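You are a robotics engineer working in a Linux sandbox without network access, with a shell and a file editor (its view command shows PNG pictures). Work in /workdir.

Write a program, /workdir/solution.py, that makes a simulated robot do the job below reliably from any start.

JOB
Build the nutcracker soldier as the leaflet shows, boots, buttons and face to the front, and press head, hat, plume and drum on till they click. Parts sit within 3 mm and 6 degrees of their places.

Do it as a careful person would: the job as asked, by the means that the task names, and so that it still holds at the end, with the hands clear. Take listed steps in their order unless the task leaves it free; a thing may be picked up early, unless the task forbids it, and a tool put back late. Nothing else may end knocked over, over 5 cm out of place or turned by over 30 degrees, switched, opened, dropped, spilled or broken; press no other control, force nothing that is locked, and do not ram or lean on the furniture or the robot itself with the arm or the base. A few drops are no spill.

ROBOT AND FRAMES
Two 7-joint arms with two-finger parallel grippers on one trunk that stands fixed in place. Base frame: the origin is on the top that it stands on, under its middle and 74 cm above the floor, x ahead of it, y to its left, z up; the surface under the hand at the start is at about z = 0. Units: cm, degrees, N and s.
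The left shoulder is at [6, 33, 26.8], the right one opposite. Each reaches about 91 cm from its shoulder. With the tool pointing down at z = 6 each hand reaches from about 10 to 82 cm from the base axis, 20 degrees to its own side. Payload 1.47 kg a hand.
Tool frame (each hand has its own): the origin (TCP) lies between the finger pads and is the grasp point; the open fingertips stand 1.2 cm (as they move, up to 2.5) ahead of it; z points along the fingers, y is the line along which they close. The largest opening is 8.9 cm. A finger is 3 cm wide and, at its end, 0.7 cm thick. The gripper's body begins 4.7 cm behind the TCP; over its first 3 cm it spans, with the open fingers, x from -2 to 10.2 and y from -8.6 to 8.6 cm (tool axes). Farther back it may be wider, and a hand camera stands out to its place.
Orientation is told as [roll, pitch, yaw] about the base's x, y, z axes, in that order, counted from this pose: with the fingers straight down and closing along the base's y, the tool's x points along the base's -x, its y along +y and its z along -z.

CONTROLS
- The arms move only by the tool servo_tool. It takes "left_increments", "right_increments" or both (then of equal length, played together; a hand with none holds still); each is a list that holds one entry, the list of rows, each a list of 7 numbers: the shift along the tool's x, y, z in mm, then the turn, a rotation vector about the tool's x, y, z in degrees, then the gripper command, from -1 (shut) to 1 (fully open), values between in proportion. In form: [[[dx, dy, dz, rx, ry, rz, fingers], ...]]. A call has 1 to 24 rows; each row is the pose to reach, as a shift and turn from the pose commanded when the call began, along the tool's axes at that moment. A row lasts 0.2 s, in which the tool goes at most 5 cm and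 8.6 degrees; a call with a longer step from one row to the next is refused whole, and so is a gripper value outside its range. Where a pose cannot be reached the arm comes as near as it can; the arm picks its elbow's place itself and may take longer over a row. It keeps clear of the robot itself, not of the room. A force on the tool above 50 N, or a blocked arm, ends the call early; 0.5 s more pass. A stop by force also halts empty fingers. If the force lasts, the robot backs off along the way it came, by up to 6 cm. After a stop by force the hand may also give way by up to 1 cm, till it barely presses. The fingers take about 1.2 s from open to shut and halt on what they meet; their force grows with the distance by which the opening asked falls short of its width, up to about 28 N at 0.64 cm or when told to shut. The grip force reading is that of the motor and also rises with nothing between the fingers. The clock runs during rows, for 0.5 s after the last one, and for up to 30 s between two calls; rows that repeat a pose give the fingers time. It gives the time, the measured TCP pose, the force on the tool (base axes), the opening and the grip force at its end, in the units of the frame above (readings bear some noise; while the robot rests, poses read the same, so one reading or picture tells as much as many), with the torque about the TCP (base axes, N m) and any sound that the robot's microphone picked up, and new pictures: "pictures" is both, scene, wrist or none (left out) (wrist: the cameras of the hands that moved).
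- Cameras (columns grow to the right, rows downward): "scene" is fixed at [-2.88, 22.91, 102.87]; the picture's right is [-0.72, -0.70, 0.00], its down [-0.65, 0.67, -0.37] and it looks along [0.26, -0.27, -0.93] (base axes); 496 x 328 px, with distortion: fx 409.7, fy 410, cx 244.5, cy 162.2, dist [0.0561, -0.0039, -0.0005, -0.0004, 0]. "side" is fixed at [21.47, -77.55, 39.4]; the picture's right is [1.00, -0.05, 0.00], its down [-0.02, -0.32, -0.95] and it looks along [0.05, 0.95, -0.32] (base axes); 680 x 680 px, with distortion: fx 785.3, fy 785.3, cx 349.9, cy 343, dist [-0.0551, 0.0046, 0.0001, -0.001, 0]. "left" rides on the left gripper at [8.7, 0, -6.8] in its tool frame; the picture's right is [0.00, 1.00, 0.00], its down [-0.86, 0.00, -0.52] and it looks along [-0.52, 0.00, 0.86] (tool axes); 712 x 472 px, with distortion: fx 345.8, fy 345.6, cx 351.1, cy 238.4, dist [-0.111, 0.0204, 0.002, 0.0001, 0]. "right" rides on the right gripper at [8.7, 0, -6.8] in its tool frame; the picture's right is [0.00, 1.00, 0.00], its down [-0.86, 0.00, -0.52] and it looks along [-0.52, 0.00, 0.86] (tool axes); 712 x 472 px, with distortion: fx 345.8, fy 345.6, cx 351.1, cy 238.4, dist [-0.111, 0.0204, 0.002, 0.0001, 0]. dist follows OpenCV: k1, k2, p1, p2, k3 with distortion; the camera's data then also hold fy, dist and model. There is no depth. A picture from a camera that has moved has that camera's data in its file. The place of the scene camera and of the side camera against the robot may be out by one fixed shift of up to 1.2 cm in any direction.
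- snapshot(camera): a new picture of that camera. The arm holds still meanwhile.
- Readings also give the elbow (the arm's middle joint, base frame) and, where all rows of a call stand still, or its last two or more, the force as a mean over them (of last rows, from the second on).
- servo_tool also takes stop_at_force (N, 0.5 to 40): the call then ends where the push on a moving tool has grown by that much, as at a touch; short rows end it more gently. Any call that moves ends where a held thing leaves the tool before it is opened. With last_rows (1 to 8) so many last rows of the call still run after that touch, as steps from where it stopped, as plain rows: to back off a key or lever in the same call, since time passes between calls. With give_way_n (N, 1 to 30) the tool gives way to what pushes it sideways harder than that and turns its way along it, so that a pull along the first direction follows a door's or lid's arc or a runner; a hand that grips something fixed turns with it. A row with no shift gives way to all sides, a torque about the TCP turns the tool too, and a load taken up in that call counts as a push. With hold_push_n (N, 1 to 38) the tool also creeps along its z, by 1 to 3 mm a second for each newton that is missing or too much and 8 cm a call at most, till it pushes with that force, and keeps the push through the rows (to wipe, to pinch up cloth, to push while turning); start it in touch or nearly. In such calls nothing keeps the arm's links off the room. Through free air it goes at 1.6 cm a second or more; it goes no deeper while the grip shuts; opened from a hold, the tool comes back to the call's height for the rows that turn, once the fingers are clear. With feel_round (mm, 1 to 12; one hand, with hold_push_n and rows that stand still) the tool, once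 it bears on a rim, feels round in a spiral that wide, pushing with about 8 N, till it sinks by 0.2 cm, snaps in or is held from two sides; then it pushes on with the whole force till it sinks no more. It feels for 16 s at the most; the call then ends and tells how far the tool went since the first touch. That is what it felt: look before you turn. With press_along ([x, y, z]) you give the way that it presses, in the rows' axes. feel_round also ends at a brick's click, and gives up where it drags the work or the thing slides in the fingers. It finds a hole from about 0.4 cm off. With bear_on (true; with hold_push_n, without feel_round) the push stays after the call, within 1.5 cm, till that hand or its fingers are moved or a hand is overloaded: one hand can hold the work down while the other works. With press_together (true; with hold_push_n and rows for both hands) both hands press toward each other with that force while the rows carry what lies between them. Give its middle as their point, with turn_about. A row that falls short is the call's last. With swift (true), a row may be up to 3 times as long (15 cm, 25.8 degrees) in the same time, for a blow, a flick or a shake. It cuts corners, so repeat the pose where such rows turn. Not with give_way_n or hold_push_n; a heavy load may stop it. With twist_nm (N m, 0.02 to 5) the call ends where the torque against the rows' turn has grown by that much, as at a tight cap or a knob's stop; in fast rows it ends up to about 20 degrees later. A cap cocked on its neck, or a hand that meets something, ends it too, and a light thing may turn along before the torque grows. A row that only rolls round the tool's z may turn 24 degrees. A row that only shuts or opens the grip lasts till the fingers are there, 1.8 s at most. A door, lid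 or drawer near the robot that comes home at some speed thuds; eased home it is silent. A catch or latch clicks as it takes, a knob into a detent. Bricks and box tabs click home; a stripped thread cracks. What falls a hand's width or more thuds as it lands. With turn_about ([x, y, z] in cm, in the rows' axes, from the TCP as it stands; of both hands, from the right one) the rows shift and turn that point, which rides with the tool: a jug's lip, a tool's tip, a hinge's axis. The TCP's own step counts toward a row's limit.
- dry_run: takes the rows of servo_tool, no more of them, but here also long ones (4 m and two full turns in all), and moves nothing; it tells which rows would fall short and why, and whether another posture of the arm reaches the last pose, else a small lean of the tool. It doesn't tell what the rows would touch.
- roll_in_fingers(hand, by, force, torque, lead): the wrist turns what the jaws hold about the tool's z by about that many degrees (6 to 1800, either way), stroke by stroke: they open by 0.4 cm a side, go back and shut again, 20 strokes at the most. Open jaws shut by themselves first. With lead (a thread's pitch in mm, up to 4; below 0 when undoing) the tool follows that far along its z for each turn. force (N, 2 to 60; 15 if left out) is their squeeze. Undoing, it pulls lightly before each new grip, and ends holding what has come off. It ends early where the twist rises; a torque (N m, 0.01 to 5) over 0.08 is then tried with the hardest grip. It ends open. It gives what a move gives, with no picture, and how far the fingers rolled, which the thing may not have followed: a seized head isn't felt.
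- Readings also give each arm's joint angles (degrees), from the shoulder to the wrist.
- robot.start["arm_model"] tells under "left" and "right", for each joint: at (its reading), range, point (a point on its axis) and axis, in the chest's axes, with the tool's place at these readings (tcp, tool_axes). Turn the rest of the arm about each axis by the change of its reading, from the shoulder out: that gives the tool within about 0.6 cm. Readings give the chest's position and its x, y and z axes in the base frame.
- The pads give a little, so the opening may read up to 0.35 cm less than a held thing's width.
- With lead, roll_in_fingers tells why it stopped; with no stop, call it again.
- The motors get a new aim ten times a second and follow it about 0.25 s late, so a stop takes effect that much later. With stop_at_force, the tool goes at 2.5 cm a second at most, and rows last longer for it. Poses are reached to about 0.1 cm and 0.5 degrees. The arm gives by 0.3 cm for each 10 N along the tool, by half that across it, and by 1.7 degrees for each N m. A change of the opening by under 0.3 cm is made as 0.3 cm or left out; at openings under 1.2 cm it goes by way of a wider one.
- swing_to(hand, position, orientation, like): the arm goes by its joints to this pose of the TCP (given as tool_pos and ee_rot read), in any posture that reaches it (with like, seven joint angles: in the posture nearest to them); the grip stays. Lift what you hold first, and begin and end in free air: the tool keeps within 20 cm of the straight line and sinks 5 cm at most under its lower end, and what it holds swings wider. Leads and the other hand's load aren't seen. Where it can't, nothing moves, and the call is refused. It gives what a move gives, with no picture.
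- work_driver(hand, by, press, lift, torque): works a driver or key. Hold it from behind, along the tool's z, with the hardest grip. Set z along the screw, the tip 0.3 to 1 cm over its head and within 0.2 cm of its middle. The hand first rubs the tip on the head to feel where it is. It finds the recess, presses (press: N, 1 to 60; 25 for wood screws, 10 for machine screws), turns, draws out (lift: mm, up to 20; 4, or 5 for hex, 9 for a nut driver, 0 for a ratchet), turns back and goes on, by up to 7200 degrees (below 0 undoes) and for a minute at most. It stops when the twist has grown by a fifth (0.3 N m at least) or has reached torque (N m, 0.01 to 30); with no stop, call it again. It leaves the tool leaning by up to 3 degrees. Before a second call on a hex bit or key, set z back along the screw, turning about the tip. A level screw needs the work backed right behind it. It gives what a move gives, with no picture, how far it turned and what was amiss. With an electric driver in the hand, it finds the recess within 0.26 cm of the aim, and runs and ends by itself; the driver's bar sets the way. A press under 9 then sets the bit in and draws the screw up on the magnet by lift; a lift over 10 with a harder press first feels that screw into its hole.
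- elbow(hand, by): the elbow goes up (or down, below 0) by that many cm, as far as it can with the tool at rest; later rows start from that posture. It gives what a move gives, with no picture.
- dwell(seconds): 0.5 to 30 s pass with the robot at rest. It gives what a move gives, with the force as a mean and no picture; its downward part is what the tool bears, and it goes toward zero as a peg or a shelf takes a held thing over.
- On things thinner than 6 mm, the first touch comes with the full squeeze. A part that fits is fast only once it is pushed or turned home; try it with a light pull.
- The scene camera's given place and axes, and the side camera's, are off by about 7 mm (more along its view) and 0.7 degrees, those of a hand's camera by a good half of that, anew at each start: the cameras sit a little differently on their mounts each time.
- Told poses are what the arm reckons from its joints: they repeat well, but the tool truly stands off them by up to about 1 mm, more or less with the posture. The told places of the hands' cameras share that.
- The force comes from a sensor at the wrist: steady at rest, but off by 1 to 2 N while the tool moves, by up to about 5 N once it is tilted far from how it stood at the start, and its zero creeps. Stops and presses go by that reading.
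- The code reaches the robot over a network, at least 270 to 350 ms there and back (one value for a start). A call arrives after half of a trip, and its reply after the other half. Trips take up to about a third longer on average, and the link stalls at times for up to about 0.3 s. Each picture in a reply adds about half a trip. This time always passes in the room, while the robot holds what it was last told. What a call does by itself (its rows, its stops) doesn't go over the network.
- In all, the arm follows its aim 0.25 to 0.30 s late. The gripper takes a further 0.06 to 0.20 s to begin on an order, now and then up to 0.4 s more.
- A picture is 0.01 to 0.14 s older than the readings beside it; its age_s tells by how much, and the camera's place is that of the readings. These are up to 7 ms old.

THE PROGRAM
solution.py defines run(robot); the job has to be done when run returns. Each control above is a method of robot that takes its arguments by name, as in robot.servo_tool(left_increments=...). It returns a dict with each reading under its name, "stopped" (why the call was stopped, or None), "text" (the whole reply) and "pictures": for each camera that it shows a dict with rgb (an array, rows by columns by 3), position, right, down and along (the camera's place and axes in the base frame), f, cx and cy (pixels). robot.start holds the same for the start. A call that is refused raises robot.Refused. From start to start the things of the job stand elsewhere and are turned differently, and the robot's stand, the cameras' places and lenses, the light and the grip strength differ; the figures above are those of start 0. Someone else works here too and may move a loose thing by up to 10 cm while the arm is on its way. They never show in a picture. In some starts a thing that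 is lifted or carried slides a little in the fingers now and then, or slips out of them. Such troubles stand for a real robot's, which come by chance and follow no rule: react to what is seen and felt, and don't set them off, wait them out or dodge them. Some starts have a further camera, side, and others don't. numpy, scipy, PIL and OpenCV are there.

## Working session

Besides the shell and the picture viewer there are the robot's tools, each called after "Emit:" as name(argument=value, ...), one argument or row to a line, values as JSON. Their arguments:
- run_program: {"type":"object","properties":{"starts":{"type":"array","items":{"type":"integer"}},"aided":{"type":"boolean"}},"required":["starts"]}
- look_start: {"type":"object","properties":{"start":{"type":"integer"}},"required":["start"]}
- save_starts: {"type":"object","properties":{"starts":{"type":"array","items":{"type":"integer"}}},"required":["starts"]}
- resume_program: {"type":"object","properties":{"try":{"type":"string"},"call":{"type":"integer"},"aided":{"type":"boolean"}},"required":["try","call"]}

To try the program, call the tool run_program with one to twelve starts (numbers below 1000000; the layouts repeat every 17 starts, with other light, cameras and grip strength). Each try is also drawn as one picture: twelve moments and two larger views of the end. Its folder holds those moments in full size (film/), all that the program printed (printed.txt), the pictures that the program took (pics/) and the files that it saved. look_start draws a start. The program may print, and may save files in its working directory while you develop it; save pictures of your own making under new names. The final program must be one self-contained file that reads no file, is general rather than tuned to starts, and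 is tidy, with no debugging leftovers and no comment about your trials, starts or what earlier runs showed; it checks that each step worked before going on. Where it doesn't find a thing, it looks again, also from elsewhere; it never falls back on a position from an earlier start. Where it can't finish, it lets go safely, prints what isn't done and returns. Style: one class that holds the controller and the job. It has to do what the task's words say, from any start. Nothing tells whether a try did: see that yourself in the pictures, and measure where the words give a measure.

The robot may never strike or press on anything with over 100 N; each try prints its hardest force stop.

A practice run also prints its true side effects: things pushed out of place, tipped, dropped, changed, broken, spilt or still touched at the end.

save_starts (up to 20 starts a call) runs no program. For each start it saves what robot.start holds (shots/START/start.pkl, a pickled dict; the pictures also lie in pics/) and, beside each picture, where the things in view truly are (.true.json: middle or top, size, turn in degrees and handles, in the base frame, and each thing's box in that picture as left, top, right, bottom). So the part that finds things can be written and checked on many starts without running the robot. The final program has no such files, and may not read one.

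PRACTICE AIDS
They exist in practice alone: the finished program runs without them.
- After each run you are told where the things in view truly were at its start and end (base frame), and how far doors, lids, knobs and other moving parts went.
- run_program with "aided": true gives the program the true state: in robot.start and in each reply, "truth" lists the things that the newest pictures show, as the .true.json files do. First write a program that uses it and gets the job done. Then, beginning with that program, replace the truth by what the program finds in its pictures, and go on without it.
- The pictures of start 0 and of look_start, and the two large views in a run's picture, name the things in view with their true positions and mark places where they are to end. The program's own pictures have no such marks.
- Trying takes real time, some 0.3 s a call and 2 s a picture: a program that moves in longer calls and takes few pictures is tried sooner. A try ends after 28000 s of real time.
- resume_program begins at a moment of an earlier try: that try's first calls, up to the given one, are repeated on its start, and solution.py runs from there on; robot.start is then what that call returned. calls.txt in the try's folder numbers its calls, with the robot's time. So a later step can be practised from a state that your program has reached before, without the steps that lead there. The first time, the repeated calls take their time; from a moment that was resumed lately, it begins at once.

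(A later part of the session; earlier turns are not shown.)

```bash
cd /workdir/dev; cat p0b_shapes.py
```

```text
# --------------------------------------------------------------------------- the things

def rounded(radius, z, bend):
    """The profile of a rounded end at z; the bend is below 0 at a lower end."""
    return [(radius - abs(bend) * (1 - np.cos(angle)), z - bend * (1 - np.sin(angle)))
            for angle in np.radians([0, 30, 60, 90])]


def peg(root, end, radius=0.4, chamfer=0.1, at=np.eye(4)):
    profile = [(radius, root), (radius, end - np.sign(end - root) * chamfer), (radius - chamfer, end)]
    return lathe(profile, SKIN, at, sides=16)


def bore(x, y, z, radius):
    return rod(z - 0.1, z + 0.003, radius, HOLE, shift(x, y), sides=16)


def dot(radius, degrees, z, size, paint):
    """A round mark on a cylinder, so many degrees from its front."""
    ring = np.arange(12) * np.pi / 6
    angles = np.radians(degrees) + size * np.cos(ring) / radius
    return solid(np.column_stack([radius * np.sin(angles), -radius * np.cos(angles),
                                  z + size * np.sin(ring)]), paint)


def bound(z0, z1, radius, at=np.eye(4)):
    return rod(z0, z1, radius, at=at, sides=16)


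DIRECTIONS = unit([step for step in product(range(-3, 4), repeat=3) if max(np.abs(step)) == 3]).astype(np.float32)


def exposed(solids, points):
    """From which of the directions (d, n) no solid hides the points."""
    hidden = np.zeros((len(DIRECTIONS), len(points)), bool)
    for one in solids:
        outside = (points @ one.planes[:, :3].T + one.planes[:, 3]).astype(np.float32)
        for row, rate in zip(hidden, DIRECTIONS @ one.planes[:, :3].T + 1e-5):
            crossing = -outside / rate
            row |= crossing[:, rate < 0].max(1, initial=0) < crossing[:, rate > 0].min(1)
    return ~hidden


def sampled(solids, whole, grain):
    """Points about a grain apart on the bare surface of some solids of a whole."""
    random = np.random.default_rng(0)
    surface = []
    for one in solids:
        areas = np.linalg.norm(np.cross(*(one.triangles[:, 1:] - one.triangles[:, :1]).swapaxes(0, 1)), axis=1) / 2
        face = np.searchsorted(np.cumsum(areas), np.arange(grain ** 2 / 2, areas.sum(), grain ** 2))
        points = np.einsum("ni,nij->nj", random.dirichlet([1, 1, 1], len(face)), one.triangles[face])
        bare = (distance_to(whole, points + 0.03 * one.normals[face]) > 0.028) & (one.paint != ANY)
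        surface.append(np.column_stack([points, one.normals[face], np.full(len(face), one.paint)])[bare])
    surface = np.vstack(surface)
    return Record(grain=grain, points=surface[:, :3], normals=surface[:, 3:6], paints=surface[:, 6].astype(int),
                  exposed=exposed(whole, surface[:, :3] + 0.08 * surface[:, 3:6]))


def shape(body, bounds, key, balls=(), marks=(), grain=0.45, **traits):
    """A kind of thing.

    body: how it looks. marks: what on the body shows which way it is turned. bounds: the room it
    takes. key: a paint and the height on its axis where that paint stands out. balls: (x, y, z,
    radius) that cover it while it is carried.
    """
    solids = [*body, *marks]
    corners = np.vstack([one.points for one in solids])
    traits = {"turns_freely": False, "tilts": None, "width": 0.0, "front": (Z, 180), "joint": 1.0,
              "play": (0.04, 0.04, 0.3, 1.0, 1.0, 10.0), **traits}
    return Record(solids=solids, body=body, marks=marks and sampled(marks, solids, 0.12), bounds=bounds, key=key,
                  balls=np.array(balls), corners=corners[ConvexHull(corners).vertices], height=corners[:, 2].max(),
                  **vars(sampled(solids, solids, grain)), **traits)


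def column(z0, z1, radius):
    count = 1 + int(np.ceil((z1 - z0) / radius))
    return [(0, 0, z, 1.1 * radius) for z in np.linspace(z0, z1, count)]


def drum_balls(z0, z1, radius):
    return [((radius - 0.7) * np.cos(angle), (radius - 0.7) * np.sin(angle), z, 0.85)
            for angle in np.arange(12) * np.pi / 6 for z in np.linspace(z0 + 0.7, z1 - 0.7, 3)]


PLINTH_TOP, RACK_TOP = 1.8, 2.4
ARM_PEG = shift(z=6.0) @ turn(Y, -90)
BOARD = shift(0, -9.65, 0) @ turn(X, -30)

# tilts: the range in which a thing may lie. width and shaft: the diameter and the stretch of
# the axis where it can be gripped. holds: the heights at which the pads are tried. front: where
# the marks face that show its turn, and up to what angle from there they are easily seen. joint
# and play: the height of its joint, and how far it can be off there along and about its axes.
SHAPES = {
    "leaflet": shape(
        [block((-21, 21), (0, 0.3), (0.3, 30.5), ANY, BOARD)] + [
            block(across, (-0.02, 0.1), up, paint, BOARD) for across, up, paint in (
                ((12.5, 19.7), (4.1, 9.5), GREEN), ((5, 11), (2.2, 3.6), GREEN), ((-19, -13), (18.6, 20.4), GREEN),
                ((6.5, 9.7), (6.6, 9.1), RED), ((-0.8, 1.2), (21.4, 23.6), RED), ((7.2, 9), (10.7, 12.3), BLACK),
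                ((-17.4, -15.1), (6.2, 8.4), BLACK), ((-14.7, -12.6), (11.8, 14), BLACK))],
        [block((-21.5, 21.5), (-0.3, 3), (0, 31), at=BOARD), block((-21, 21), (0, 12), (0, 16))],
        ([GREEN], 0.0), grain=0.7),
    "tin": shape([rod(0, 11.8, 5.4, BUSY)], [bound(0, 12.3, 6.0)], ([BUSY], 10.0), grain=1.3, turns_freely=True),
    "glass": shape([rod(2, 17, 0.9, BRUSHES), rod(17, 23, 0.9, BUSY)], [bound(0, 25, 7.0)], ([BRUSHES], 10.0),
                   grain=0.6, turns_freely=True),
    "rack": shape(
        [block((-6, 6), (-10, 10), (0, RACK_TOP), WOOD)]
        + [bore(x, y, RACK_TOP, radius) for x in (-3, 3) for y, radius in ((-7, 0.43), (0, 0.9))],
        [block((-6, 6), (-10, 10), (0, RACK_TOP))], ([WOOD], RACK_TOP), grain=0.9),
    "plinth": shape(
        [block((-7, 7), (-5.2, 5.2), (0, PLINTH_TOP), GREEN)],
        [block((-7, 7), (-5.2, 5.2), (0, PLINTH_TOP)), bound(PLINTH_TOP, 3.1, 0.4, shift(4.3, -2.8))],
        ([GREEN], PLINTH_TOP), grain=0.5,
        marks=[block((-6.6, 6.6), (-5.22, -5.1), (0.65, 1.1), GOLD), peg(PLINTH_TOP, 3.1, at=shift(4.3, -2.8)),
               bore(1.25, 0.8, PLINTH_TOP, 0.43), bore(-1.25, 0.8, PLINTH_TOP, 0.43),
               bore(-5.6, -1.2, PLINTH_TOP, 0.33)]),
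    "leg": shape(
        [peg(1.3, 0), peg(8.3, 9.6), rod(1.3, 1.4, 1.05, WHITE), rod(1.31, 4.5, 1.06, BLACK),
         rod(4.5, 4.8, 1.08, GOLD), rod(4.8, 8.3, 1.05, WHITE)],
        [bound(0, 9.6, 0.4), bound(1.3, 8.3, 1.05), block((-0.9, 0.9), (-2.1, 0), (1.3, 2.4))],
        ([BLACK], 3.0), column(2.2, 7.4, 1.05) + column(0.45, 1.2, 0.4) + column(8.4, 9.15, 0.4)
        + [(x, -1.5, 1.9, 0.6) for x in (-0.4, 0.4)],
        marks=[block((-0.9, 0.9), (-2.05, -0.2), (1.35, 2.33), BLACK, rounding=0.38)],
        grain=0.3, tilts=(50, 130), width=2.1, shaft=(1.4, 8.3), holds=(7.0, 6.1, 5.2, 4.0, 2.8), front=(-Y, 100)),
    "coat": shape(
        [lathe([(2.6, 0)] + rounded(2.6, 6.4, 0.3), RED), rod(0.01, 0.33, 2.63, GOLD), rod(1.2, 2.1, 2.62, BLACK),
         peg(6.4, 7.7)],
        [bound(0, 6.4, 2.6), bound(6.4, 7.7, 0.4)], ([RED], 4.0), drum_balls(0, 6.4, 2.6) + column(6.6, 7.3, 0.4),
        marks=[block((-0.57, 0.57), (-2.67, -2.3), (1.1, 2.2), GOLD)]
        + [dot(2.63, side * angle, z, size, paint) for side in (-1, 1) for angle, z, size, paint in
           ((90, 5.1, 0.43, HOLE), (31.5, 5.15, 0.25, GOLD), (27.2, 4.07, 0.25, GOLD), (22.7, 3.0, 0.25, GOLD))]
        + [rod(z - 0.08, z + 0.08, 2.625, GOLD, arc=(-22, 22)) for z in (3.0, 4.07, 5.15)],
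        grain=0.3, tilts=(88, 92), width=5.2, shaft=(2.3, 6.1), holds=(4.6, 3.8), front=(-Y, 55),
        play=(0.1, 0.1, 0.3, 0.7, 0.7, 4.0)),
    "arm": shape(
        [lathe(rounded(0.76, 0, -0.43) + [(0.76, 1.4)], WHITE), rod(1.4, 2.1, 0.85, GOLD), rod(2.1, 6.88, 0.82, RED),
         lathe([(0.84, 6.88)] + rounded(0.84, 7.4, 0.22), GOLD)],
        [bound(0, 7.4, 0.83), bound(0, 2.46, 0.4, ARM_PEG)], ([RED], 4.5),
        column(0.8, 6.6, 0.82) + [(x, 0, 6, 0.45) for x in (-1.3, -2.05)],
        marks=[peg(0.6, 2.46, chamfer=0.17, at=ARM_PEG)],
        grain=0.25, tilts=(85, 105), width=1.65, shaft=(0.5, 7.2), holds=(5.9, 5.0, 4.1, 3.4, 2.2), front=(-X, 100),
        joint=6.0, play=(0.3, 0.03, 0.04, 5.0, 1.0, 0.5)),
    "head": shape(
        [rod(0, 3.8, 2.1, SKIN), peg(3.8, 5.1)],
        [bound(0, 3.8, 2.15), bound(3.8, 5.1, 0.4), block((-0.3, 0.3), (-2.66, -1.7), (1.7, 2.8)),
         block((-0.85, 0.85), (-2.44, -1.5), (0, 0.8))], ([SKIN, WHITE], 2.0),
        drum_balls(0, 3.8, 2.2) + column(4.0, 4.7, 0.4) + [(0, -2.2, 2.25, 0.6)],
        marks=[rod(0.32, 3.7, 2.19, WHITE, arc=(70, 290)),
               block((-0.3, 0.3), (-2.64, -1.7), (1.7, 2.8), SKIN, rounding=0.2),
               block((-0.85, 0.85), (-2.44, -1.5), (0, 0.8), WHITE, rounding=0.18),
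               rod(0.86, 1.28, 2.12, WHITE, arc=(-19, 19)), rod(1.35, 1.65, 2.12, BLACK, arc=(-22, 22))]
        + [dot(2.12, side * 23.3, 2.72, 0.23, BLUE) for side in (-1, 1)],
        grain=0.28, tilts=(86, 94), width=4.3, shaft=(0.3, 3.7), holds=(1.8, 2.3, 2.8), front=(-Y, 70)),
    "hat": shape(
        [lathe([(2.29, 0)] + rounded(2.28, 3.8, 0.18), BLACK), rod(0.01, 0.73, 2.31, GOLD),
         rod(3.1, 3.45, 2.31, GOLD), bore(0, 0, 3.8, 0.38)],
        [bound(0, 3.8, 2.3)], ([BLACK], 2.0), drum_balls(0, 3.8, 2.3),
        tilts=(88, 92), turns_freely=True, width=4.6, shaft=(0.2, 3.6), holds=(1.9, 2.4, 2.9)),
    "drum": shape(
        [rod(0, 2.4, 1.8, BLUE), rod(0.01, 0.35, 1.84, GOLD), rod(2.4, 2.75, 1.84, GOLD),
         rod(2.4, 2.77, 1.77, WHITE)],
        [bound(0, 2.8, 1.82)], ([BLUE, WHITE], 2.2), drum_balls(0, 2.8, 1.82),
        grain=0.4, tilts=(88, 92), turns_freely=True, width=3.65, shaft=(0.1, 2.7), holds=(1.7, 2.1, 2.5)),
    "plume": shape(
        [peg(1.2, 0, 0.3, 0.08), rod(1.2, 1.46, 0.7, GOLD, sides=16),
         lathe([(0.69, 1.46), (0.71, 2.45), (0.56, 3.2), (0.08, 3.86)], WHITE, sides=16)],
        [bound(0, 1.2, 0.3), bound(1.2, 3.86, 0.7)], ([WHITE], 2.5), column(0.35, 1.0, 0.3) + column(1.9, 3.1, 0.7),
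        grain=0.2, tilts=(70, 110), turns_freely=True, width=1.4, shaft=(1.2, 2.9), holds=(2.3, 2.7, 3.1)),
    "staff": shape(
        [rod(0, 13.4, 0.3, GOLD, sides=16), lathe([(0.68, 13.4), (0.7, 14.8), (0.18, 15.6)], GOLD, sides=16)],
        [bound(0, 13.4, 0.3), bound(13.4, 15.6, 0.7)], ([GOLD], 9.0), column(0.35, 13.0, 0.32) + column(14, 14.9, 0.7),
        grain=0.3, tilts=(86, 90), turns_freely=True, width=0.6, shaft=(3.0, 13.0), holds=(6.0, 8.0, 10.0)),
}

# In the order in which they are looked for, with the regions of those that are only in the way.
THINGS = ("plinth", "rack", "leaflet", "tin", "staff", "plume", "coat", "hat", "drum", "head",
          "one leg", "other leg", "one arm", "other arm", "glass")
REGIONS = {"leaflet": ((42, 74), (-14, 26)), "tin": ((18, 54), (-54, -26)), "glass": ((18, 56), (42, 74))}
RACK_HOLES = {"leg": (-7, RACK_TOP - 1.3), "arm": (0, 0.5), "staff": (7, 0.5), "plume": (7, RACK_TOP - 1.2)}
# Where fingertips press on a part that clicks: the height on it and their opening.
PRESS_AT = {"head": (3.8, 1.4), "hat": (3.8, 0.0), "plume": (3.6, 0.5), "drum": (2.77, 0.0)}
PARTS_REGION, WHOLE_TABLE = ((-6, 62), (-42, 58)), ((-12, 72), (-60, 74))


def seat_on(base, offset, depth, way=Z, clicks=False, any_spin=False):
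    """Where a part goes: its pose on a base, how deep its joint is and the way out of it."""
    return Record(base=base, offset=offset, depth=depth, way=way, clicks=clicks, any_spin=any_spin)


# The steps of the leaflet.
STEPS = {
    "leg": [seat_on("plinth", shift(x, 0.8, PLINTH_TOP - 1.3), 1.3) for x in (1.25, -1.25)],
    "coat": [seat_on("plinth", shift(0, 0.8, 8.8), 1.3)],
    "arm": [seat_on("coat", turn(Z, side) @ shift(3.45, 0, -0.9), 1.6, way=X) for side in (0, 180)],
    "head": [seat_on("coat", shift(z=6.4), 1.3, clicks=True)],
    "hat": [seat_on("head", shift(z=3.8), 1.3, clicks=True)],
    "plume": [seat_on("hat", shift(z=2.6), 1.2, clicks=True)],
    "staff": [seat_on("plinth", shift(-5.6, -1.2, 0.42), 1.38)],
    "drum": [seat_on("plinth", shift(4.3, -2.8, PLINTH_TOP), 1.3, clicks=True)],
}


# ------------------------------------------------------------------------------ grasps

# How much wider than a part the fingers open to take it, to take it in a tight place and to let it go.
GAPE, NARROW_GAPE, RELEASE = 1.6, 0.7, 1.1
EASING = 0.25  # by so much the fingers open first, so that they guide the staff without gripping it
# Heights and slants at which the fingers hold either the knob of a staff that stands, or its shaft alone.
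STAFF_HOLDS = ((14.2, 15), (14.2, 30), (10.5, 60), (10.5, 75), (8.5, 30), (8.5, 45))
# Where a peg is tried, beside its place as seen. The figure rides up over an arm's peg that is a
# little high, but is pushed away by one that is low.
PEG_OFFSETS = np.array([(0, 0, 0)] * 2 + [0.22 * turn(Z, angle)[:3, 0] for angle in (0, 180, 90, 270)])
ARM_OFFSETS = np.array([(0, 0, 0.09), (0, 0, 0.17), (0, 0, 0.03), (0, 0.08, 0.12), (0, -0.08, 0.12), (0, 0, 0.26)])
STIRRING = np.array([0.055 * min(3, row, 22 - row) * turn(Z, 35 * row)[:3, 0] for row in range(1, 23)])
SLANTS = np.arange(-150, 151, 15)
AZIMUTHS = np.arange(0, 360, 15)


def grasp_choices(shape_, pose):
    """Tool poses in a part's frame by slant, azimuth and place on the pads, and their costs.

    The fingers always close across the part's axis. Of a part that lies at this pose, one
    azimuth has them close level.
    """
    tip = fingertip(shape_.width)
    places = np.array([shift(aside, 0, hold) for hold in shape_.holds for aside in np.arange(-1.5, 1.6, 0.15)])
    planar = places @ spins(Y, SLANTS)[:, None] @ TOOL_DOWN @ shift(z=1.2 - tip)
    x, _, z = np.moveaxis(transform(inverse(planar), np.outer(np.arange(*shape_.shaft, 0.1), Z)), -1, 0)
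    inside = np.minimum(np.minimum(1.5 - np.abs(x), tip - z), z - tip + 3.8).clip(0, 0.7)
    contact = inside.sum(-1) / 7
    cost = np.where((contact > 0.35) & (inside.max(-1) > 0.38), 1.1 / (contact + 0.05), np.inf)
    body = hand_balls(shape_.width)
    body = body[body[:, 2] < -4]
    cost[(distance_to(shape_.bounds, transform(planar, body[:, :3])) < body[:, 3] - 0.4).any(-1)] = np.inf
    level = np.degrees(np.arctan2(pose[2, 1], pose[2, 0])) if abs(pose[2, 2]) < 0.97 else 0.0
    grasps = spins(Z, AZIMUTHS + (level + 7.5) % 15 - 7.5)[:, None] @ planar[:, None]
    cost = np.repeat(cost[:, None] + np.abs(SLANTS + 5)[:, None, None] / 120, len(AZIMUTHS), 1)
    proud = shape_.points[np.hypot(*shape_.points[:, :2].T) > shape_.width / 2 + 0.1]
    for some, their_cost in zip(grasps.reshape(-1, *grasps.shape[2:]), cost.reshape(-1, cost.shape[2])):
        x, y, z = np.moveaxis(transform(inverse(some), proud), -1, 0)
        their_cost[((np.abs(x) < 1.8) & (np.abs(y) > shape_.width / 2 + 0.1) & (z < tip + 0.3)).any(-1)] = np.inf
    eye = transform(grasps, CAMERA_MOUNT[:3, 3]) - [0, 0, shape_.holds[0]]
    front, easy = shape_.front
    cost += np.maximum(angle_between(eye, front) - easy, 0) / 30 + np.maximum(35 - angle_between(eye, Z), 0) / 25
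    return grasps, cost


def moved_by(poses, steps):
    """Poses (..., 4, 4) shifted by steps (..., 3) along the base's axes."""
    poses = np.array(poses)
    poses[..., :3, 3] += steps
    return poses


# ---------------------------------------------------------------------------- pictures

# How far (cm and degrees) a camera may be off in one picture, and on its mount.
ARM_SLACK = np.array([0.025] * 3 + [0.035] * 3)
MOUNT_SLACK = np.array([0.35, 0.35, 0.6, 0.35, 0.35, 0.35])
# How far a held part may be off: when just taken, in a firm grip, and once it has slid in the fingers.
TAKEN = np.array([0.12, 0.06, 0.08, 0.6, 0.6, 5.0])
FIRM = np.array([0.03, 0.03, 0.03, 0.3, 0.3, 1.0])
SLIPPED = np.array([0.3, 0.05, 0.5, 0.6, 5.0, 6.0])
EDGE_WEIGHT = 1.0  # per pixel squared; neighbouring edge points share their errors
GRID_STEP = 1 / 190
GRID = np.stack(np.meshgrid(np.arange(-215, 216), np.arange(-135, 136)), -1) * GRID_STEP


def to_pixels(view, spots):
    """Pixels for spots, which are (x / z, y / z) in the camera's axes."""
    k1, k2, p1, p2, k3 = view.distortion
    x, y = spots[..., 0], spots[..., 1]
    r = x * x + y * y
    scale = 1 + r * (k1 + r * (k2 + r * k3))
    bent = np.stack([x * scale + 2 * p1 * x * y + p2 * (r + 2 * x * x),
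                     y * scale + 2 * p2 * x * y + p1 * (r + 2 * y * y)], -1)
    return (bent * view.focal + view.middle).astype(np.float32)


def in_picture(view, spots, border):
    pixels = to_pixels(view, spots)
    return ((pixels > border) & (pixels < np.array(view.rgb.shape[1::-1]) - 1 - border)
            & (np.abs(spots) < 1.25)).all(-1)


def tones(rgb):
    logs = np.log(np.maximum(rgb, 0).astype(np.float32) + 10)
    return np.stack([logs.mean(-1), logs[..., 0] - logs[..., 1], logs[..., 2] - logs[..., 1]], -1)


def paint_costs(tone):
    """How unlikely tones (..., 3) are for each paint up to ANY, along a new first axis."""
    costs = []
    for light, red, blue, *spreads in COLOURS.tolist():
        along = unit([red, blue]).tolist()
        d_red, d_blue = tone[..., 1] - red, tone[..., 2] - blue
        offsets = tone[..., 0] - light, d_red * along[0] + d_blue * along[1], d_blue * along[0] - d_red * along[1]
        square = sum((offset / spread) ** 2 for offset, spread in zip(offsets, spreads))
        costs.append(np.minimum(3.5 * np.log1p(square / 4) + float(np.log(np.prod(spreads))), 0))
    costs.append(np.minimum.reduce([costs[paint] for paint in (TABLE, BLACK, WHITE, WOOD, SKIN)]))
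    costs.append(np.minimum.reduce(costs))
    return np.array(costs, np.float32)


def rate_colours(view):
    """Fills in the cost of each paint over the grid, against the table as this picture shows it.

    What looks like the table beyond its sure part is taken for the table as well.
    """
    pixels = to_pixels(view, GRID)
    tone = tones(cv2.remap(cv2.GaussianBlur(view.rgb, (0, 0), 0.7), pixels, None, cv2.INTER_LINEAR))
    bare = (view.behind == TABLE) & (view.depth > 0)
    bare = bare if bare.sum() > 2000 else view.depth > 20
    hue = np.median(tone[bare], axis=0)[1:]
    bare &= np.abs(tone[..., 1:] - hue).sum(-1) < 0.15
    usual = np.median(tone[bare], axis=0)
    local, offset = np.zeros_like(tone[::4, ::4]), (tone - usual)[::4, ::4]
    for tolerance in (0.6, 0.3, 0.2):
        weight = bare[::4, ::4, None] * np.exp(-((offset - local)[..., :1] / tolerance) ** 2)
        local = (ndimage.gaussian_filter(weight * offset, (6, 6, 0))
                 / (ndimage.gaussian_filter(weight, (6, 6, 0)) + 0.03))
    view.table = usual + local
    costs = paint_costs(tone - cv2.resize(view.table, tone.shape[1::-1]))
    table_too = (ndimage.uniform_filter(1.0 * (costs[TABLE] < costs[ANY] + 1), 45) > 0.55) & (view.depth > 15)
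    for paints in (view.behind, view.bare[1]):
        paints[table_too & (paints == ROOM)] = TABLE
    slope = ndimage.gaussian_filter(ndimage.gaussian_gradient_magnitude(tone[..., 0], 1.0), 1.5)
    reddening = ndimage.white_tophat(ndimage.gaussian_filter(tone[..., 1], 1.0), 15)
    patterns = np.clip([np.log(slope / 0.022 + 1e-3), (reddening - 0.05) / 0.06], -1.0, 2.0)
    view.costs = np.concatenate([costs, np.take_along_axis(costs, view.behind[None], 0) - patterns]).astype(np.float16)


def grid_cells(camera, points):
    """The grid cell in which each point appears (0 if in none), and its depth."""
    seen = transform(inverse(camera).astype(np.float32), points)
    depth = np.maximum(seen[..., 2], 1)
    rows, columns = GRID.shape[:2]
    column_ = (seen[..., 0] / (depth * GRID_STEP) + columns / 2).astype(int)
    row = (seen[..., 1] / (depth * GRID_STEP) + rows / 2).astype(int)
    inside = (column_ > 0) & (column_ < columns) & (row > 0) & (row < rows) & (depth > 3)
    return np.where(inside, row * columns + column_, 0), depth


def gain_at(view, paints, cells, depth):
    """How much better the paints explain these cells than what is known to be there."""
    costs = view.costs.reshape(len(view.costs), -1)
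    gain = costs[view.behind.ravel()[cells], cells].astype(np.float32) - costs[paints, cells]
    free = view.depth.ravel()[cells] > depth - 0.4
    return np.clip(gain, -3, 3) * free, free


def model_edges(solids, scene, view, camera):
    """The edges that these solids should show in the view, with the paints on either side."""
    pixel = 1 / view.focal[0]
    eye = camera[:3, 3]
    spacing = 4 * pixel * np.linalg.norm(transform(solids[0].pose, solids[0].centre) - eye)
    points, along = map(np.vstack, zip(*[outline(one, eye, spacing) for one in solids]))
    seen = transform(inverse(camera), points)
    spots = seen[:, :2] / np.maximum(seen[:, 2:], 0.1)
    keep = (seen[:, 2] > 3) & in_picture(view, spots, 6)
    points, seen, spots, along = points[keep], seen[keep], spots[keep], along[keep] @ camera[:3, :3]
    across = unit(along[:, :2] - spots * along[:, 2:])[:, ::-1] * [1, -1]
    probes = spots + pixel * np.array([-1.8, -0.4, 0, 0.4, 1.8])[:, None, None] * across
    depth, paint, normal = (found.reshape(5, len(spots), *found.shape[1:])
                            for found in cast(scene, camera, probes.reshape(-1, 2)))
    contrast = ((paint[1] != paint[3]) | (angle_between(normal[1], normal[3]) > 60)
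                | (np.abs(depth[1] - depth[3]) > 1))
    keep = (depth[2] > seen[:, 2] - 0.12) & (paint[0] == paint[1]) & (paint[3] == paint[4]) & contrast
    return Record(points=points[keep], spots=spots[keep], across=across[keep], paints=paint[::4, keep])


def match_edges(view, edges, reach):
    """Finds each edge in the picture within so many pixels: sets its 'found' and its 'weight'."""
    pixel, count = 1 / view.focal[0], len(edges.spots)
    offsets = np.arange(-reach - 3, reach + 3.1, 0.5)
    probes = edges.spots[:, None] + pixel * offsets[:, None] * edges.across[:, None]
    aside = 1.2 * pixel * edges.across[:, None, ::-1] * [-1, 1]
    profile = np.mean([cv2.remap(view.rgb, to_pixels(view, probes + side * aside), None, cv2.INTER_CUBIC,
                                 borderMode=cv2.BORDER_REPLICATE) for side in (-1, 0, 1)], axis=0)
    slope = 2 * np.linalg.norm(ndimage.gaussian_filter1d(profile, 1.6, axis=1, order=1), axis=2)
    strength = slope / (profile.mean(2) + 30)
    table = cv2.remap(view.table, np.float32((edges.spots[:, None] - GRID[0, 0]) / (4 * GRID_STEP) - 0.4), None,
                      cv2.INTER_LINEAR, borderMode=cv2.BORDER_REPLICATE)
    costs, each = paint_costs(tones(profile) - table), np.arange(count)
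    doubt = 0
    for paints, step in zip(np.minimum(edges.paints, ANY), (4, -4)):
        excess = np.roll(costs[paints, each] - costs[ANY], step, axis=1)
        doubt += np.minimum(excess, np.where(np.isin(paints, (TABLE, ROOM)), 2.0, 4.0)[:, None])
    peaks = (slope >= np.roll(slope, 1, 1)) & (slope > np.roll(slope, -1, 1)) & (np.abs(offsets) <= reach)
    merit = peaks * np.minimum(strength, 0.1) * np.exp(-(offsets / reach) ** 2 - 0.4 * doubt)
    best = merit.argmax(1).clip(1, len(offsets) - 2)
    before, here, after = (slope[each, best + step] for step in (-1, 0, 1))
    offset = offsets[best] + 0.25 * (before - after) / np.minimum(before - 2 * here + after, -1e-6)
    edges.found = edges.spots + pixel * offset.clip(-reach, reach)[:, None] * edges.across
    edges.weight = (np.clip((strength[each, best] - 0.015) / 0.04, 0, 1) * (merit[each, best] > 0)
                    / (1 + (doubt[each, best] / 4) ** 2))


def edge_rates(view, edges, pose):
    """Sets the edges' misses in pixels; gives their rates for the thing, the view and the mount."""
    seen = transform(pose, edges.points)
    spots = seen[:, :2] / seen[:, 2:]
    edges.miss = view.focal[0] * np.sum((edges.found - spots) * edges.across, 1)
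    rate = view.focal[0] * np.column_stack([edges.across, -np.sum(edges.across * spots, 1)]) / seen[:, 2:]
    own = rate @ pose[:3, :3]
    camera = -np.hstack([rate, np.radians(np.cross(seen, rate))])
    return np.hstack([own, np.radians(np.cross(edges.points, own)), camera, camera])


def twist(six):
    """A pose from a shift and a rotation vector."""
    return shift(*six[:3]) @ turn(six[3:], 1.0)


def untwist(pose):
    return np.concatenate([pose[:3, 3], rotation_vector(pose)])


def spins(axis, degrees):
    poses = np.tile(np.eye(4), (len(degrees), 1, 1))
    poses[:, :3, :3] = Rotation.from_rotvec(np.outer(degrees, axis), degrees=True).as_matrix()
    return poses


def distinct(shape_, poses, merit, count):
    """The indices of the best poses that differ clearly from each other."""
    marks = transform(poses, [(0, 0, 0), (0, 0, shape_.height), (0, 0 if shape_.turns_freely else -2, 0)])
    chosen, merit = [], np.array(merit, float)
    while len(chosen) < count and np.isfinite(merit).any():
        chosen.append(merit.argmax())
        merit[np.linalg.norm(marks - marks[chosen[-1]], axis=2).max(1) < 1.2] = -np.inf
    return np.array(chosen)


def floor_under(points, slabs):
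    """The height of the top that lies under each point: the table's or a slab's."""
    floor = np.zeros(points.shape[:-1])
    for slab in slabs:
        size = slab.shape.bounds[0].points.max(0)
        over = (np.abs(transform(inverse(slab.pose), points)[..., :2]) < size[:2] - 0.2).all(-1)
        floor = np.maximum(floor, size[2] * over)
    return floor


def resting(shape_, rests, slabs=()):
    """Poses on the table or the slabs for rests (n, 5): x and y of the key, heading, tilt and spin."""
    poses = spins(Z, rests[:, 2]) @ spins(X, rests[:, 3]) @ spins(Z, rests[:, 4])
    poses[:, :2, 3] = rests[:, :2] - shape_.key[1] * poses[:, :2, 2]
    points = transform(poses, np.vstack([shape_.corners, shape_.points[::12]]) if slabs else shape_.corners)
    poses[:, 2, 3] = (floor_under(points, slabs) - points[..., 2]).max(1)
    return poses


def end_for_end(shape_, rests):
    """The rests in which a part takes the same room, with its ends exchanged."""
    to_middle = (shape_.points[:, 2].mean() - shape_.key[1]) * resting(shape_, rests)[:, :2, 2]
    return np.column_stack([rests[:, :2] + 2 * to_middle, rests[:, 2] + 180, 180 - rests[:, 3], rests[:, 4]])
```

```bash
cd /workdir/dev; cat p3_vision.py
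```

```text
    # -------------------------------------------------------------------------- seeing

    def view_from(self, hand, picture):
        """A picture of this hand's camera, with what of the robot is in its way."""
        robot = STAND + [one for each in HANDS for one in placed(hand_solids(self.opening(each)), self.tool(each))]
        for each in HANDS:
            for centre in self.arm_balls(each, self.joints(each)[None])[0]:
                robot += placed([LINK], shift(*centre))
        return Record(hand=hand, tool=self.tool(hand), rgb=picture["rgb"], robot=robot, off=np.eye(4),
                      focal=np.array([picture["f"], picture.get("fy", picture["f"])]),
                      middle=np.array([picture["cx"], picture["cy"]]),
                      distortion=picture.get("dist", [0.0] * 5), costs=None)

    def camera(self, view):
        return view.tool @ self.mount[view.hand] @ view.off

    def opaque(self, skip=()):
        return [thing for thing in self.things.values()
                if thing.pose is not None and thing.name not in skip and thing.name != "glass"]

    def backdrop(self, views, skip=()):
        """Works out what each view would show without the skipped things."""
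        for view in views:
            if view.costs is None:
                depth, paint, _ = cast(view.robot, self.camera(view), GRID.reshape(-1, 2))
                view.bare = (np.float32(depth.reshape(GRID.shape[:2]) * in_picture(view, GRID, 1)),
                             np.uint8(paint.reshape(GRID.shape[:2])))
            view.depth, view.behind = view.bare[0].copy(), view.bare[1].copy()
            view.depth[0, 0], view.owner = 0, np.full(GRID.shape[:2], -1, np.int8)
            for thing in self.opaque(skip):
                self.cover(view, thing)
            if view.costs is None:
                rate_colours(view)

    def cover(self, view, thing, solids=None):
        """Adds a thing, or some of its solids, to what the view is known to show."""
        corners = transform(inverse(self.camera(view)) @ thing.pose, thing.shape.corners)
        cells = (corners[:, :2] / np.maximum(corners[:, 2:], 0.1) - GRID[0, 0]) / GRID_STEP
        (left, top), (right, bottom) = np.maximum([cells.min(0), cells.max(0) + 2], 0).astype(int)
        box = np.s_[top:bottom, left:right]
        if GRID[box].size:
            solids = placed(solids or thing.shape.solids, thing.pose)
            depth, paint, _ = cast(solids, self.camera(view), GRID[box].reshape(-1, 2))
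            nearer = (depth < view.depth[box].ravel() - 0.01).reshape(view.depth[box].shape)
            view.depth[box][nearer], view.owner[box][nearer] = depth[nearer.ravel()], THINGS.index(thing.name)
            view.behind[box][nearer] = np.minimum(paint, ANY)[nearer.ravel()]

    def likeness(self, shape_, poses, views, thinning=1):
        """For each pose, how well the shape explains the views, and how much of it they show."""
        points = transform(poses, shape_.points[::thinning]).astype(np.float32)
        total, shown = np.zeros((2, len(poses)))
        for view in views:
            camera = self.camera(view)
            cells, depth = grid_cells(camera, points)
            gain, free = gain_at(view, shape_.paints[::thinning], cells, depth)
            eyes = transform(inverse(poses), camera[:3, 3])
            facing = np.sum(shape_.normals[::thinning] * (eyes[:, None] - shape_.points[::thinning]), -1)
            facing *= shape_.exposed[((eyes - shape_.points.mean(0)) @ DIRECTIONS.T).argmax(1), ::thinning]
            area = np.maximum(facing, 0) / depth ** 3 * (thinning * (shape_.grain / GRID_STEP) ** 2)
            total += (gain * area).sum(1)
            shown += (free * area).sum(1)
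        return total, shown

    def key_spots(self, paints, height, views, region, slabs, size=0.0):
        """The places of a region ((x0, x1), (y0, y1)) where paints stand out most at this height."""
        places = np.stack(np.meshgrid(*(np.arange(*span, 0.5) for span in region), [height]), -1)[:, :, 0]
        places[..., 2] += floor_under(places, slabs)
        total = np.zeros(places.shape[:2])
        for view in views:
            cells = grid_cells(self.camera(view), places)
            total += np.max([gain_at(view, paint, *cells)[0] for paint in paints], axis=0).clip(-0.7)
        total = ndimage.gaussian_filter(total, max(1.5, 0.4 * size))
        peaks = (total == ndimage.maximum_filter(total, 5)) & (total >= min(0.2 * total.max(), total.max()))
        return places[peaks][np.argsort(-total[peaks])[:8], :2]

    def refine_rests(self, shape_, rests, spread, views, slabs=(), tilts=(0, 180)):
        """Improves rests by random search; gives the poses of the best few that differ."""
        def merit_of(some, thinning):
            return in_chunks(lambda part: self.likeness(shape_, resting(shape_, part, slabs), views, thinning)[0],
                             some.reshape(-1, 5), 600).reshape(some.shape[:-1])

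        rests = np.tile(rests, (1 + 600 // len(rests), 1)).astype(float)
        rests[:, :2] += spread[:2] * self.random.normal(size=(len(rests), 2))
        merit = merit_of(rests, 6)
        for keep, scale, thinning in ((14, 1, 6), (10, 0.7, 4), (6, 0.4, 2), (6, 0.3, 2), (4, 0.12, 1)):
            rests = rests[distinct(shape_, resting(shape_, rests, slabs), merit, keep)]
            noise = np.insert(self.random.normal(size=(len(rests), 24, 5)), 0, 0, axis=1)
            rests = rests[:, None] + scale * noise * spread
            rests[..., 3] = rests[..., 3].clip(*tilts)
            merit = merit_of(rests, thinning)
            rests, merit = rests[np.arange(len(rests)), merit.argmax(1)], merit.max(1)
            if scale == 0.4 and shape_.tilts:
                best, leans = rests[np.argsort(-merit)[:2]], (0,)
                if spread[3]:
                    best, leans = np.vstack([best, end_for_end(shape_, best)]), (0, -10, 10)
                rests = np.array([(*rest[:3], np.clip(rest[3] + lean, *tilts), spin) for rest in best
                                  for lean in leans for spin in range(0, 1 if shape_.turns_freely else 360, 10)])
                merit = merit_of(rests, thinning)
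        return list(resting(shape_, rests, slabs))

    def guesses(self, thing, views, region):
        """Likely poses of a thing in a region, standing, lying or in the rack, the best first.

        A part that was lost may have fallen: onto the rack or the plinth, or to any tilt.
        """
        shape_, poses, fallen = thing.shape, [], thing.lost and thing.kind in STEPS
        slabs = [self.things["rack"], self.things["plinth"]] if fallen else []
        paints, height = shape_.key
        turns, swivel = ([0], 0) if shape_.turns_freely else (np.arange(0, 360, 20), 15)
        stands = [pose for stand in self.rack_stands(thing) for pose in stand @ spins(Z, turns)]
        if stands and thing.name in ("staff", "plume") and not fallen:
            merit, shown = self.likeness(shape_, np.array(stands), views)
            if (merit / (shown + 1)).max() > 0.3:
                return stands[merit.argmax()][None]
        if thing.name == "leaflet":
            rests = product(*(np.arange(*span, 1.5) for span in region), range(-105, -70, 6), [0], [0])
            poses += self.refine_rests(shape_, np.array(list(rests)), (0.7, 0.7, 3, 0, 0), views)
        elif thing.name not in ("staff", "plume"):
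            size = np.ptp(shape_.corners[:, 0])
            spots, wide = self.key_spots(paints, height, views, region, slabs, size), max(0.5, size / 7)
            for tilt in (0, 180) if fallen and thing.kind not in RACK_HOLES else (0,):
                rests = np.array([(*spot, heading, tilt, 0) for spot in spots for heading in turns])
                poses += self.refine_rests(shape_, rests, (wide, wide, swivel, 0, 0), views, slabs)
        if shape_.tilts:
            spots = self.key_spots(paints, max(shape_.width / 2, 1.0), views, region, slabs)
            lying = ((65, 90, 110) if np.ptp(shape_.tilts) > 50 else (90,), shape_.tilts)
            for tilts, limits in [lying] + [((35, 70, 110, 145), (15, 165))] * fallen:
                rests = np.array([(*spot, heading, tilt, spin) for spot in spots for heading in range(0, 360, 20)
                                  for tilt in tilts for spin in (0, 90, 180, 270)[:len(turns)]])
                poses += self.refine_rests(shape_, rests, (0.6, 0.6, 10, 6, 2 * swivel), views, slabs, limits)
        poses = np.array(poses + stands + [pose for seat in self.free_seats(thing)
                                           for pose in self.goal(seat) @ spins(Z, turns)])
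        merit = self.likeness(shape_, poses, views)[0]
        best = distinct(shape_, poses, merit, 6 if fallen else 4)
        return poses[best[merit[best] >= min(0.6 * merit.max(), merit.max())]]

    def choose(self, thing, poses, views):
        """Gives the thing that pose which, once fitted, agrees best in colours and edges.

        Tells whether that agreement is good enough to trust.
        """
        results = []
        for pose in poses:
            self.shift_stack(thing, pose)
            share = self.fit([self.at_rest(thing)], views, (4, 2))[0]
            merit, shown = self.likeness(thing.shape, thing.pose[None], views)
            results.append((merit[0] * share, thing.pose, share > 0.5 and merit[0] > 0.3 * shown[0] + 30))
        _, pose, trusted = max(results, key=lambda result: result[0])
        self.shift_stack(thing, pose)
        return trusted

    def find_spin(self, thing, views, grouping):
        """Fits a part as it is, and turned about its axis to where the colours of its marks show.

        Shadows on the table can look like marks, so there the edges have the say. A held part
        seldom rolls, so that needs strong signs. Gives the share of the edges that is found.
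        """
        poses = [thing.pose]
        if thing.shape.marks:
            self.backdrop(views, skip=[thing.name])
            for view in views:
                self.cover(view, thing, thing.shape.body)
            turned = thing.pose @ spins(Z, np.arange(0, 360, 3))
            merit = ndimage.gaussian_filter1d(self.likeness(thing.shape.marks, turned, views)[0], 0.7, mode="wrap")
            least = 0.35 * merit.max() + 0.65 * min(np.median(merit), 0)
            while len(poses) < 13 and merit.max() > least:
                poses.append(turned[merit.argmax()])
                merit[(merit.argmax() + np.arange(-4, 5)) % len(merit)] = -np.inf
        results = []
        for pose in poses:
            self.shift_stack(thing, pose)
            group = grouping(thing)
            share = self.fit([group], views, (5, 3, 2))[0]
            colours = self.likeness(thing.shape.marks, thing.pose[None], views)[0][0] if thing.shape.marks else 0
            trust, doubt = 0.07 if thing.seat or thing.hand else 0.02, 25 if thing.hand else 3
            results.append((group.score + trust * colours - doubt * bool(results), share, thing.pose))
        _, share, pose = max(results, key=lambda result: result[0])
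        self.shift_stack(thing, pose)
        return share

    def rack_stands(self, thing):
        """The poses in which the rack's holes hold this thing."""
        rack = self.things["rack"].pose
        if rack is None or thing.kind not in RACK_HOLES:
            return []
        return [rack @ shift(x, *RACK_HOLES[thing.kind]) for x in (-3, 3)]

    def free_seats(self, thing):
        """The seats for this kind of part that are empty and whose base is in place."""
        return [seat for seat in STEPS.get(thing.kind, [])
                if (seat.base == "plinth" or self.things[seat.base].seat)
                and all(other.seat is not seat for other in self.things.values())]

    def stack(self, thing):
        """A thing and all that is seated on it, each base before what it bears."""
        return [thing] + [rider for other in self.things.values() if other.seat and other.seat.base == thing.name
                          for rider in self.stack(other)]

    def shift_stack(self, thing, pose):
        step = pose @ inverse(thing.pose)
        for rider in self.stack(thing):
            rider.pose = step @ rider.pose

    def at_rest(self, thing):
        """A thing that rests, and how far it may be off: seated, standing, set in a hole or lying."""
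        middle, axis = self.middle(thing), thing.pose[:3, 2]
        if thing.seat:
            pivot, slack = thing.pose @ shift(z=thing.shape.joint), thing.shape.play
        elif abs(axis[2]) > 0.999 and (not thing.shape.tilts or transform(thing.pose, thing.shape.corners)[:, 2].min() < 0.1):
            pivot, slack = shift(*middle), (1, 1, 0.004, 0.03, 0.03, 15)
        elif abs(axis[2]) > 0.97:
            pivot, slack = thing.pose @ shift(z=1.2), (0.2, 0.2, 0.06, 1.5, 1.5, 15)
        else:
            level = unit(np.cross(Z, axis))
            pivot, slack = frame(level, np.cross(axis, level), axis, middle), (0.5, 0.12, 0.5, 2.5, 5, 15)
        return Record(things=self.stack(thing), frame=pivot,
                      slack=np.array(slack) * [1, 1, 1, 1, 1, 0.001 if thing.shape.turns_freely else 1])

    def fit(self, groups, views, reaches, calibrate=False):
        """Fits groups of things to the edges in the views; gives each one's share of edges found.

        The things of a group move as one, with a slack along and about the axes of its frame,
        and the group is given a score, which counts the edges found against those missed.
        With calibrate, each picture and each camera's mount may be slightly off as well.
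        """
        count = len(groups)
        frames = ([group.frame for group in groups] + [view.off for view in views]
                  + [self.mount[hand] for hand in HANDS])
        priors = frames[:count] + [np.eye(4) if calibrate else view.off for view in views] + frames[-2:]
        members = [(g, thing, inverse(group.frame) @ thing.pose)
                   for g, group in enumerate(groups) for thing in group.things]
        for reach in reaches:
            give = 1.0 if calibrate else 1e-3
            stiffness = np.concatenate([*(group.slack for group in groups),
                                        *[give * ARM_SLACK * (0.4 if reach > 4 else 1)] * len(views),
                                        *[give * MOUNT_SLACK] * 2]) ** -2.0
            scene = [one for thing in self.opaque() for one in placed(thing.shape.solids, thing.pose)]
            matches = []
            for (v, view), (g, thing, _) in product(enumerate(views), members):
                edges = model_edges(placed(thing.shape.solids, thing.pose), scene + view.robot, view, self.camera(view))
                if len(edges.spots) >= 8:
                    match_edges(view, edges, reach)
                    edges.points = transform(inverse(frames[g]), edges.points)
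                    matches.append((view, edges, (g, count + v, count + len(views) + HANDS.index(view.hand))))
            for width in np.maximum(reach / np.array([2.5, 4.0, 6.0]), 0.6):
                normal = np.diag(stiffness)
                pull = -stiffness * np.concatenate([untwist(inverse(a) @ b) for a, b in zip(priors, frames)])
                for view, edges, (g, v, m) in matches:
                    rates = edge_rates(view, edges, inverse(view.tool @ frames[m] @ frames[v]) @ frames[g])
                    slots = np.add.outer(6 * np.array([g, v, m]), np.arange(6)).ravel()
                    weight = EDGE_WEIGHT * edges.weight / (1 + (edges.miss / width) ** 2) ** 1.5
                    normal[np.ix_(slots, slots)] += rates.T @ (weight[:, None] * rates)
                    pull[slots] += rates.T @ (weight * edges.miss)
                steps = np.linalg.solve(normal, pull).reshape(-1, 6)
                frames = [pose @ twist(step) for pose, step in zip(frames, steps)]
            for g, thing, offset in members:
                thing.pose = frames[g] @ offset
            if calibrate:
                self.mount.update(zip(HANDS, frames[-2:]))
                for view, pose in zip(views, frames[count:]):
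                    view.off = pose
        shares = []
        for g, group in enumerate(groups):
            miss, weight = np.hstack([np.zeros((2, 0))] + [[edges.miss, edges.weight]
                                                           for _, edges, slots in matches if slots[0] == g])
            group.score = 1.5 * np.sum(weight * np.exp(-(miss / 1.5) ** 2) - 0.35)
            shares.append(np.mean((np.abs(miss) < 1.2) & (weight > 0.2)) if len(miss) > 12 else 0.0)
        return shares

    def find_all(self, views):
        """Finds every thing in the survey views, and with that the true mounts of the cameras."""
        self.backdrop(views)
        for thing in self.things.values():
            poses = self.guesses(thing, views, REGIONS.get(thing.name, PARTS_REGION))
            thing.pose, thing.views = poses[0], list(views)
            if thing.name == "leaflet":
                slabs = [self.things["rack"], self.things["plinth"]]
                self.fit([self.at_rest(slab) for slab in slabs], views, (10, 7, 5, 3), calibrate=True)
                self.fit([self.at_rest(thing)], views, (8, 5, 3))
                self.backdrop(views, skip=("rack", "plinth"))
                for slab in slabs:
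                    self.face_right_way(slab, views)
                self.backdrop(views)
            elif thing.name != "glass":
                thing.lost = bool(thing.shape.tilts) and not self.choose(thing, poses, views)
                for view in views:
                    self.cover(view, thing)
        for thing in self.things.values():
            if thing.kind in STEPS:
                self.find_spin(thing, views, self.at_rest)
        self.calibrate(views, (3, 2))

    def calibrate(self, views, reaches):
        """Fits the mounts of the cameras together with the places of the things."""
        known = [thing for thing in self.things.values() if thing.name not in REGIONS and not thing.lost]
        self.fit([self.at_rest(thing) for thing in known], views, reaches, calibrate=True)

    def face_right_way(self, thing, views):
        """Tells a slab from the same turned by half a turn, by its holes and what stands in them."""
        poses = thing.pose @ spins(Z, [0, 180])
        if thing.name == "rack":
            merit = [self.likeness(SHAPES["staff"], pose @ [shift(x, 7, 0.5) for x in (-3, 3)], views)[0].max()
                     for pose in poses]
        else:
            merit = self.likeness(thing.shape.marks, poses, views)[0]
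        thing.pose = poses[np.argmax(merit)]
```

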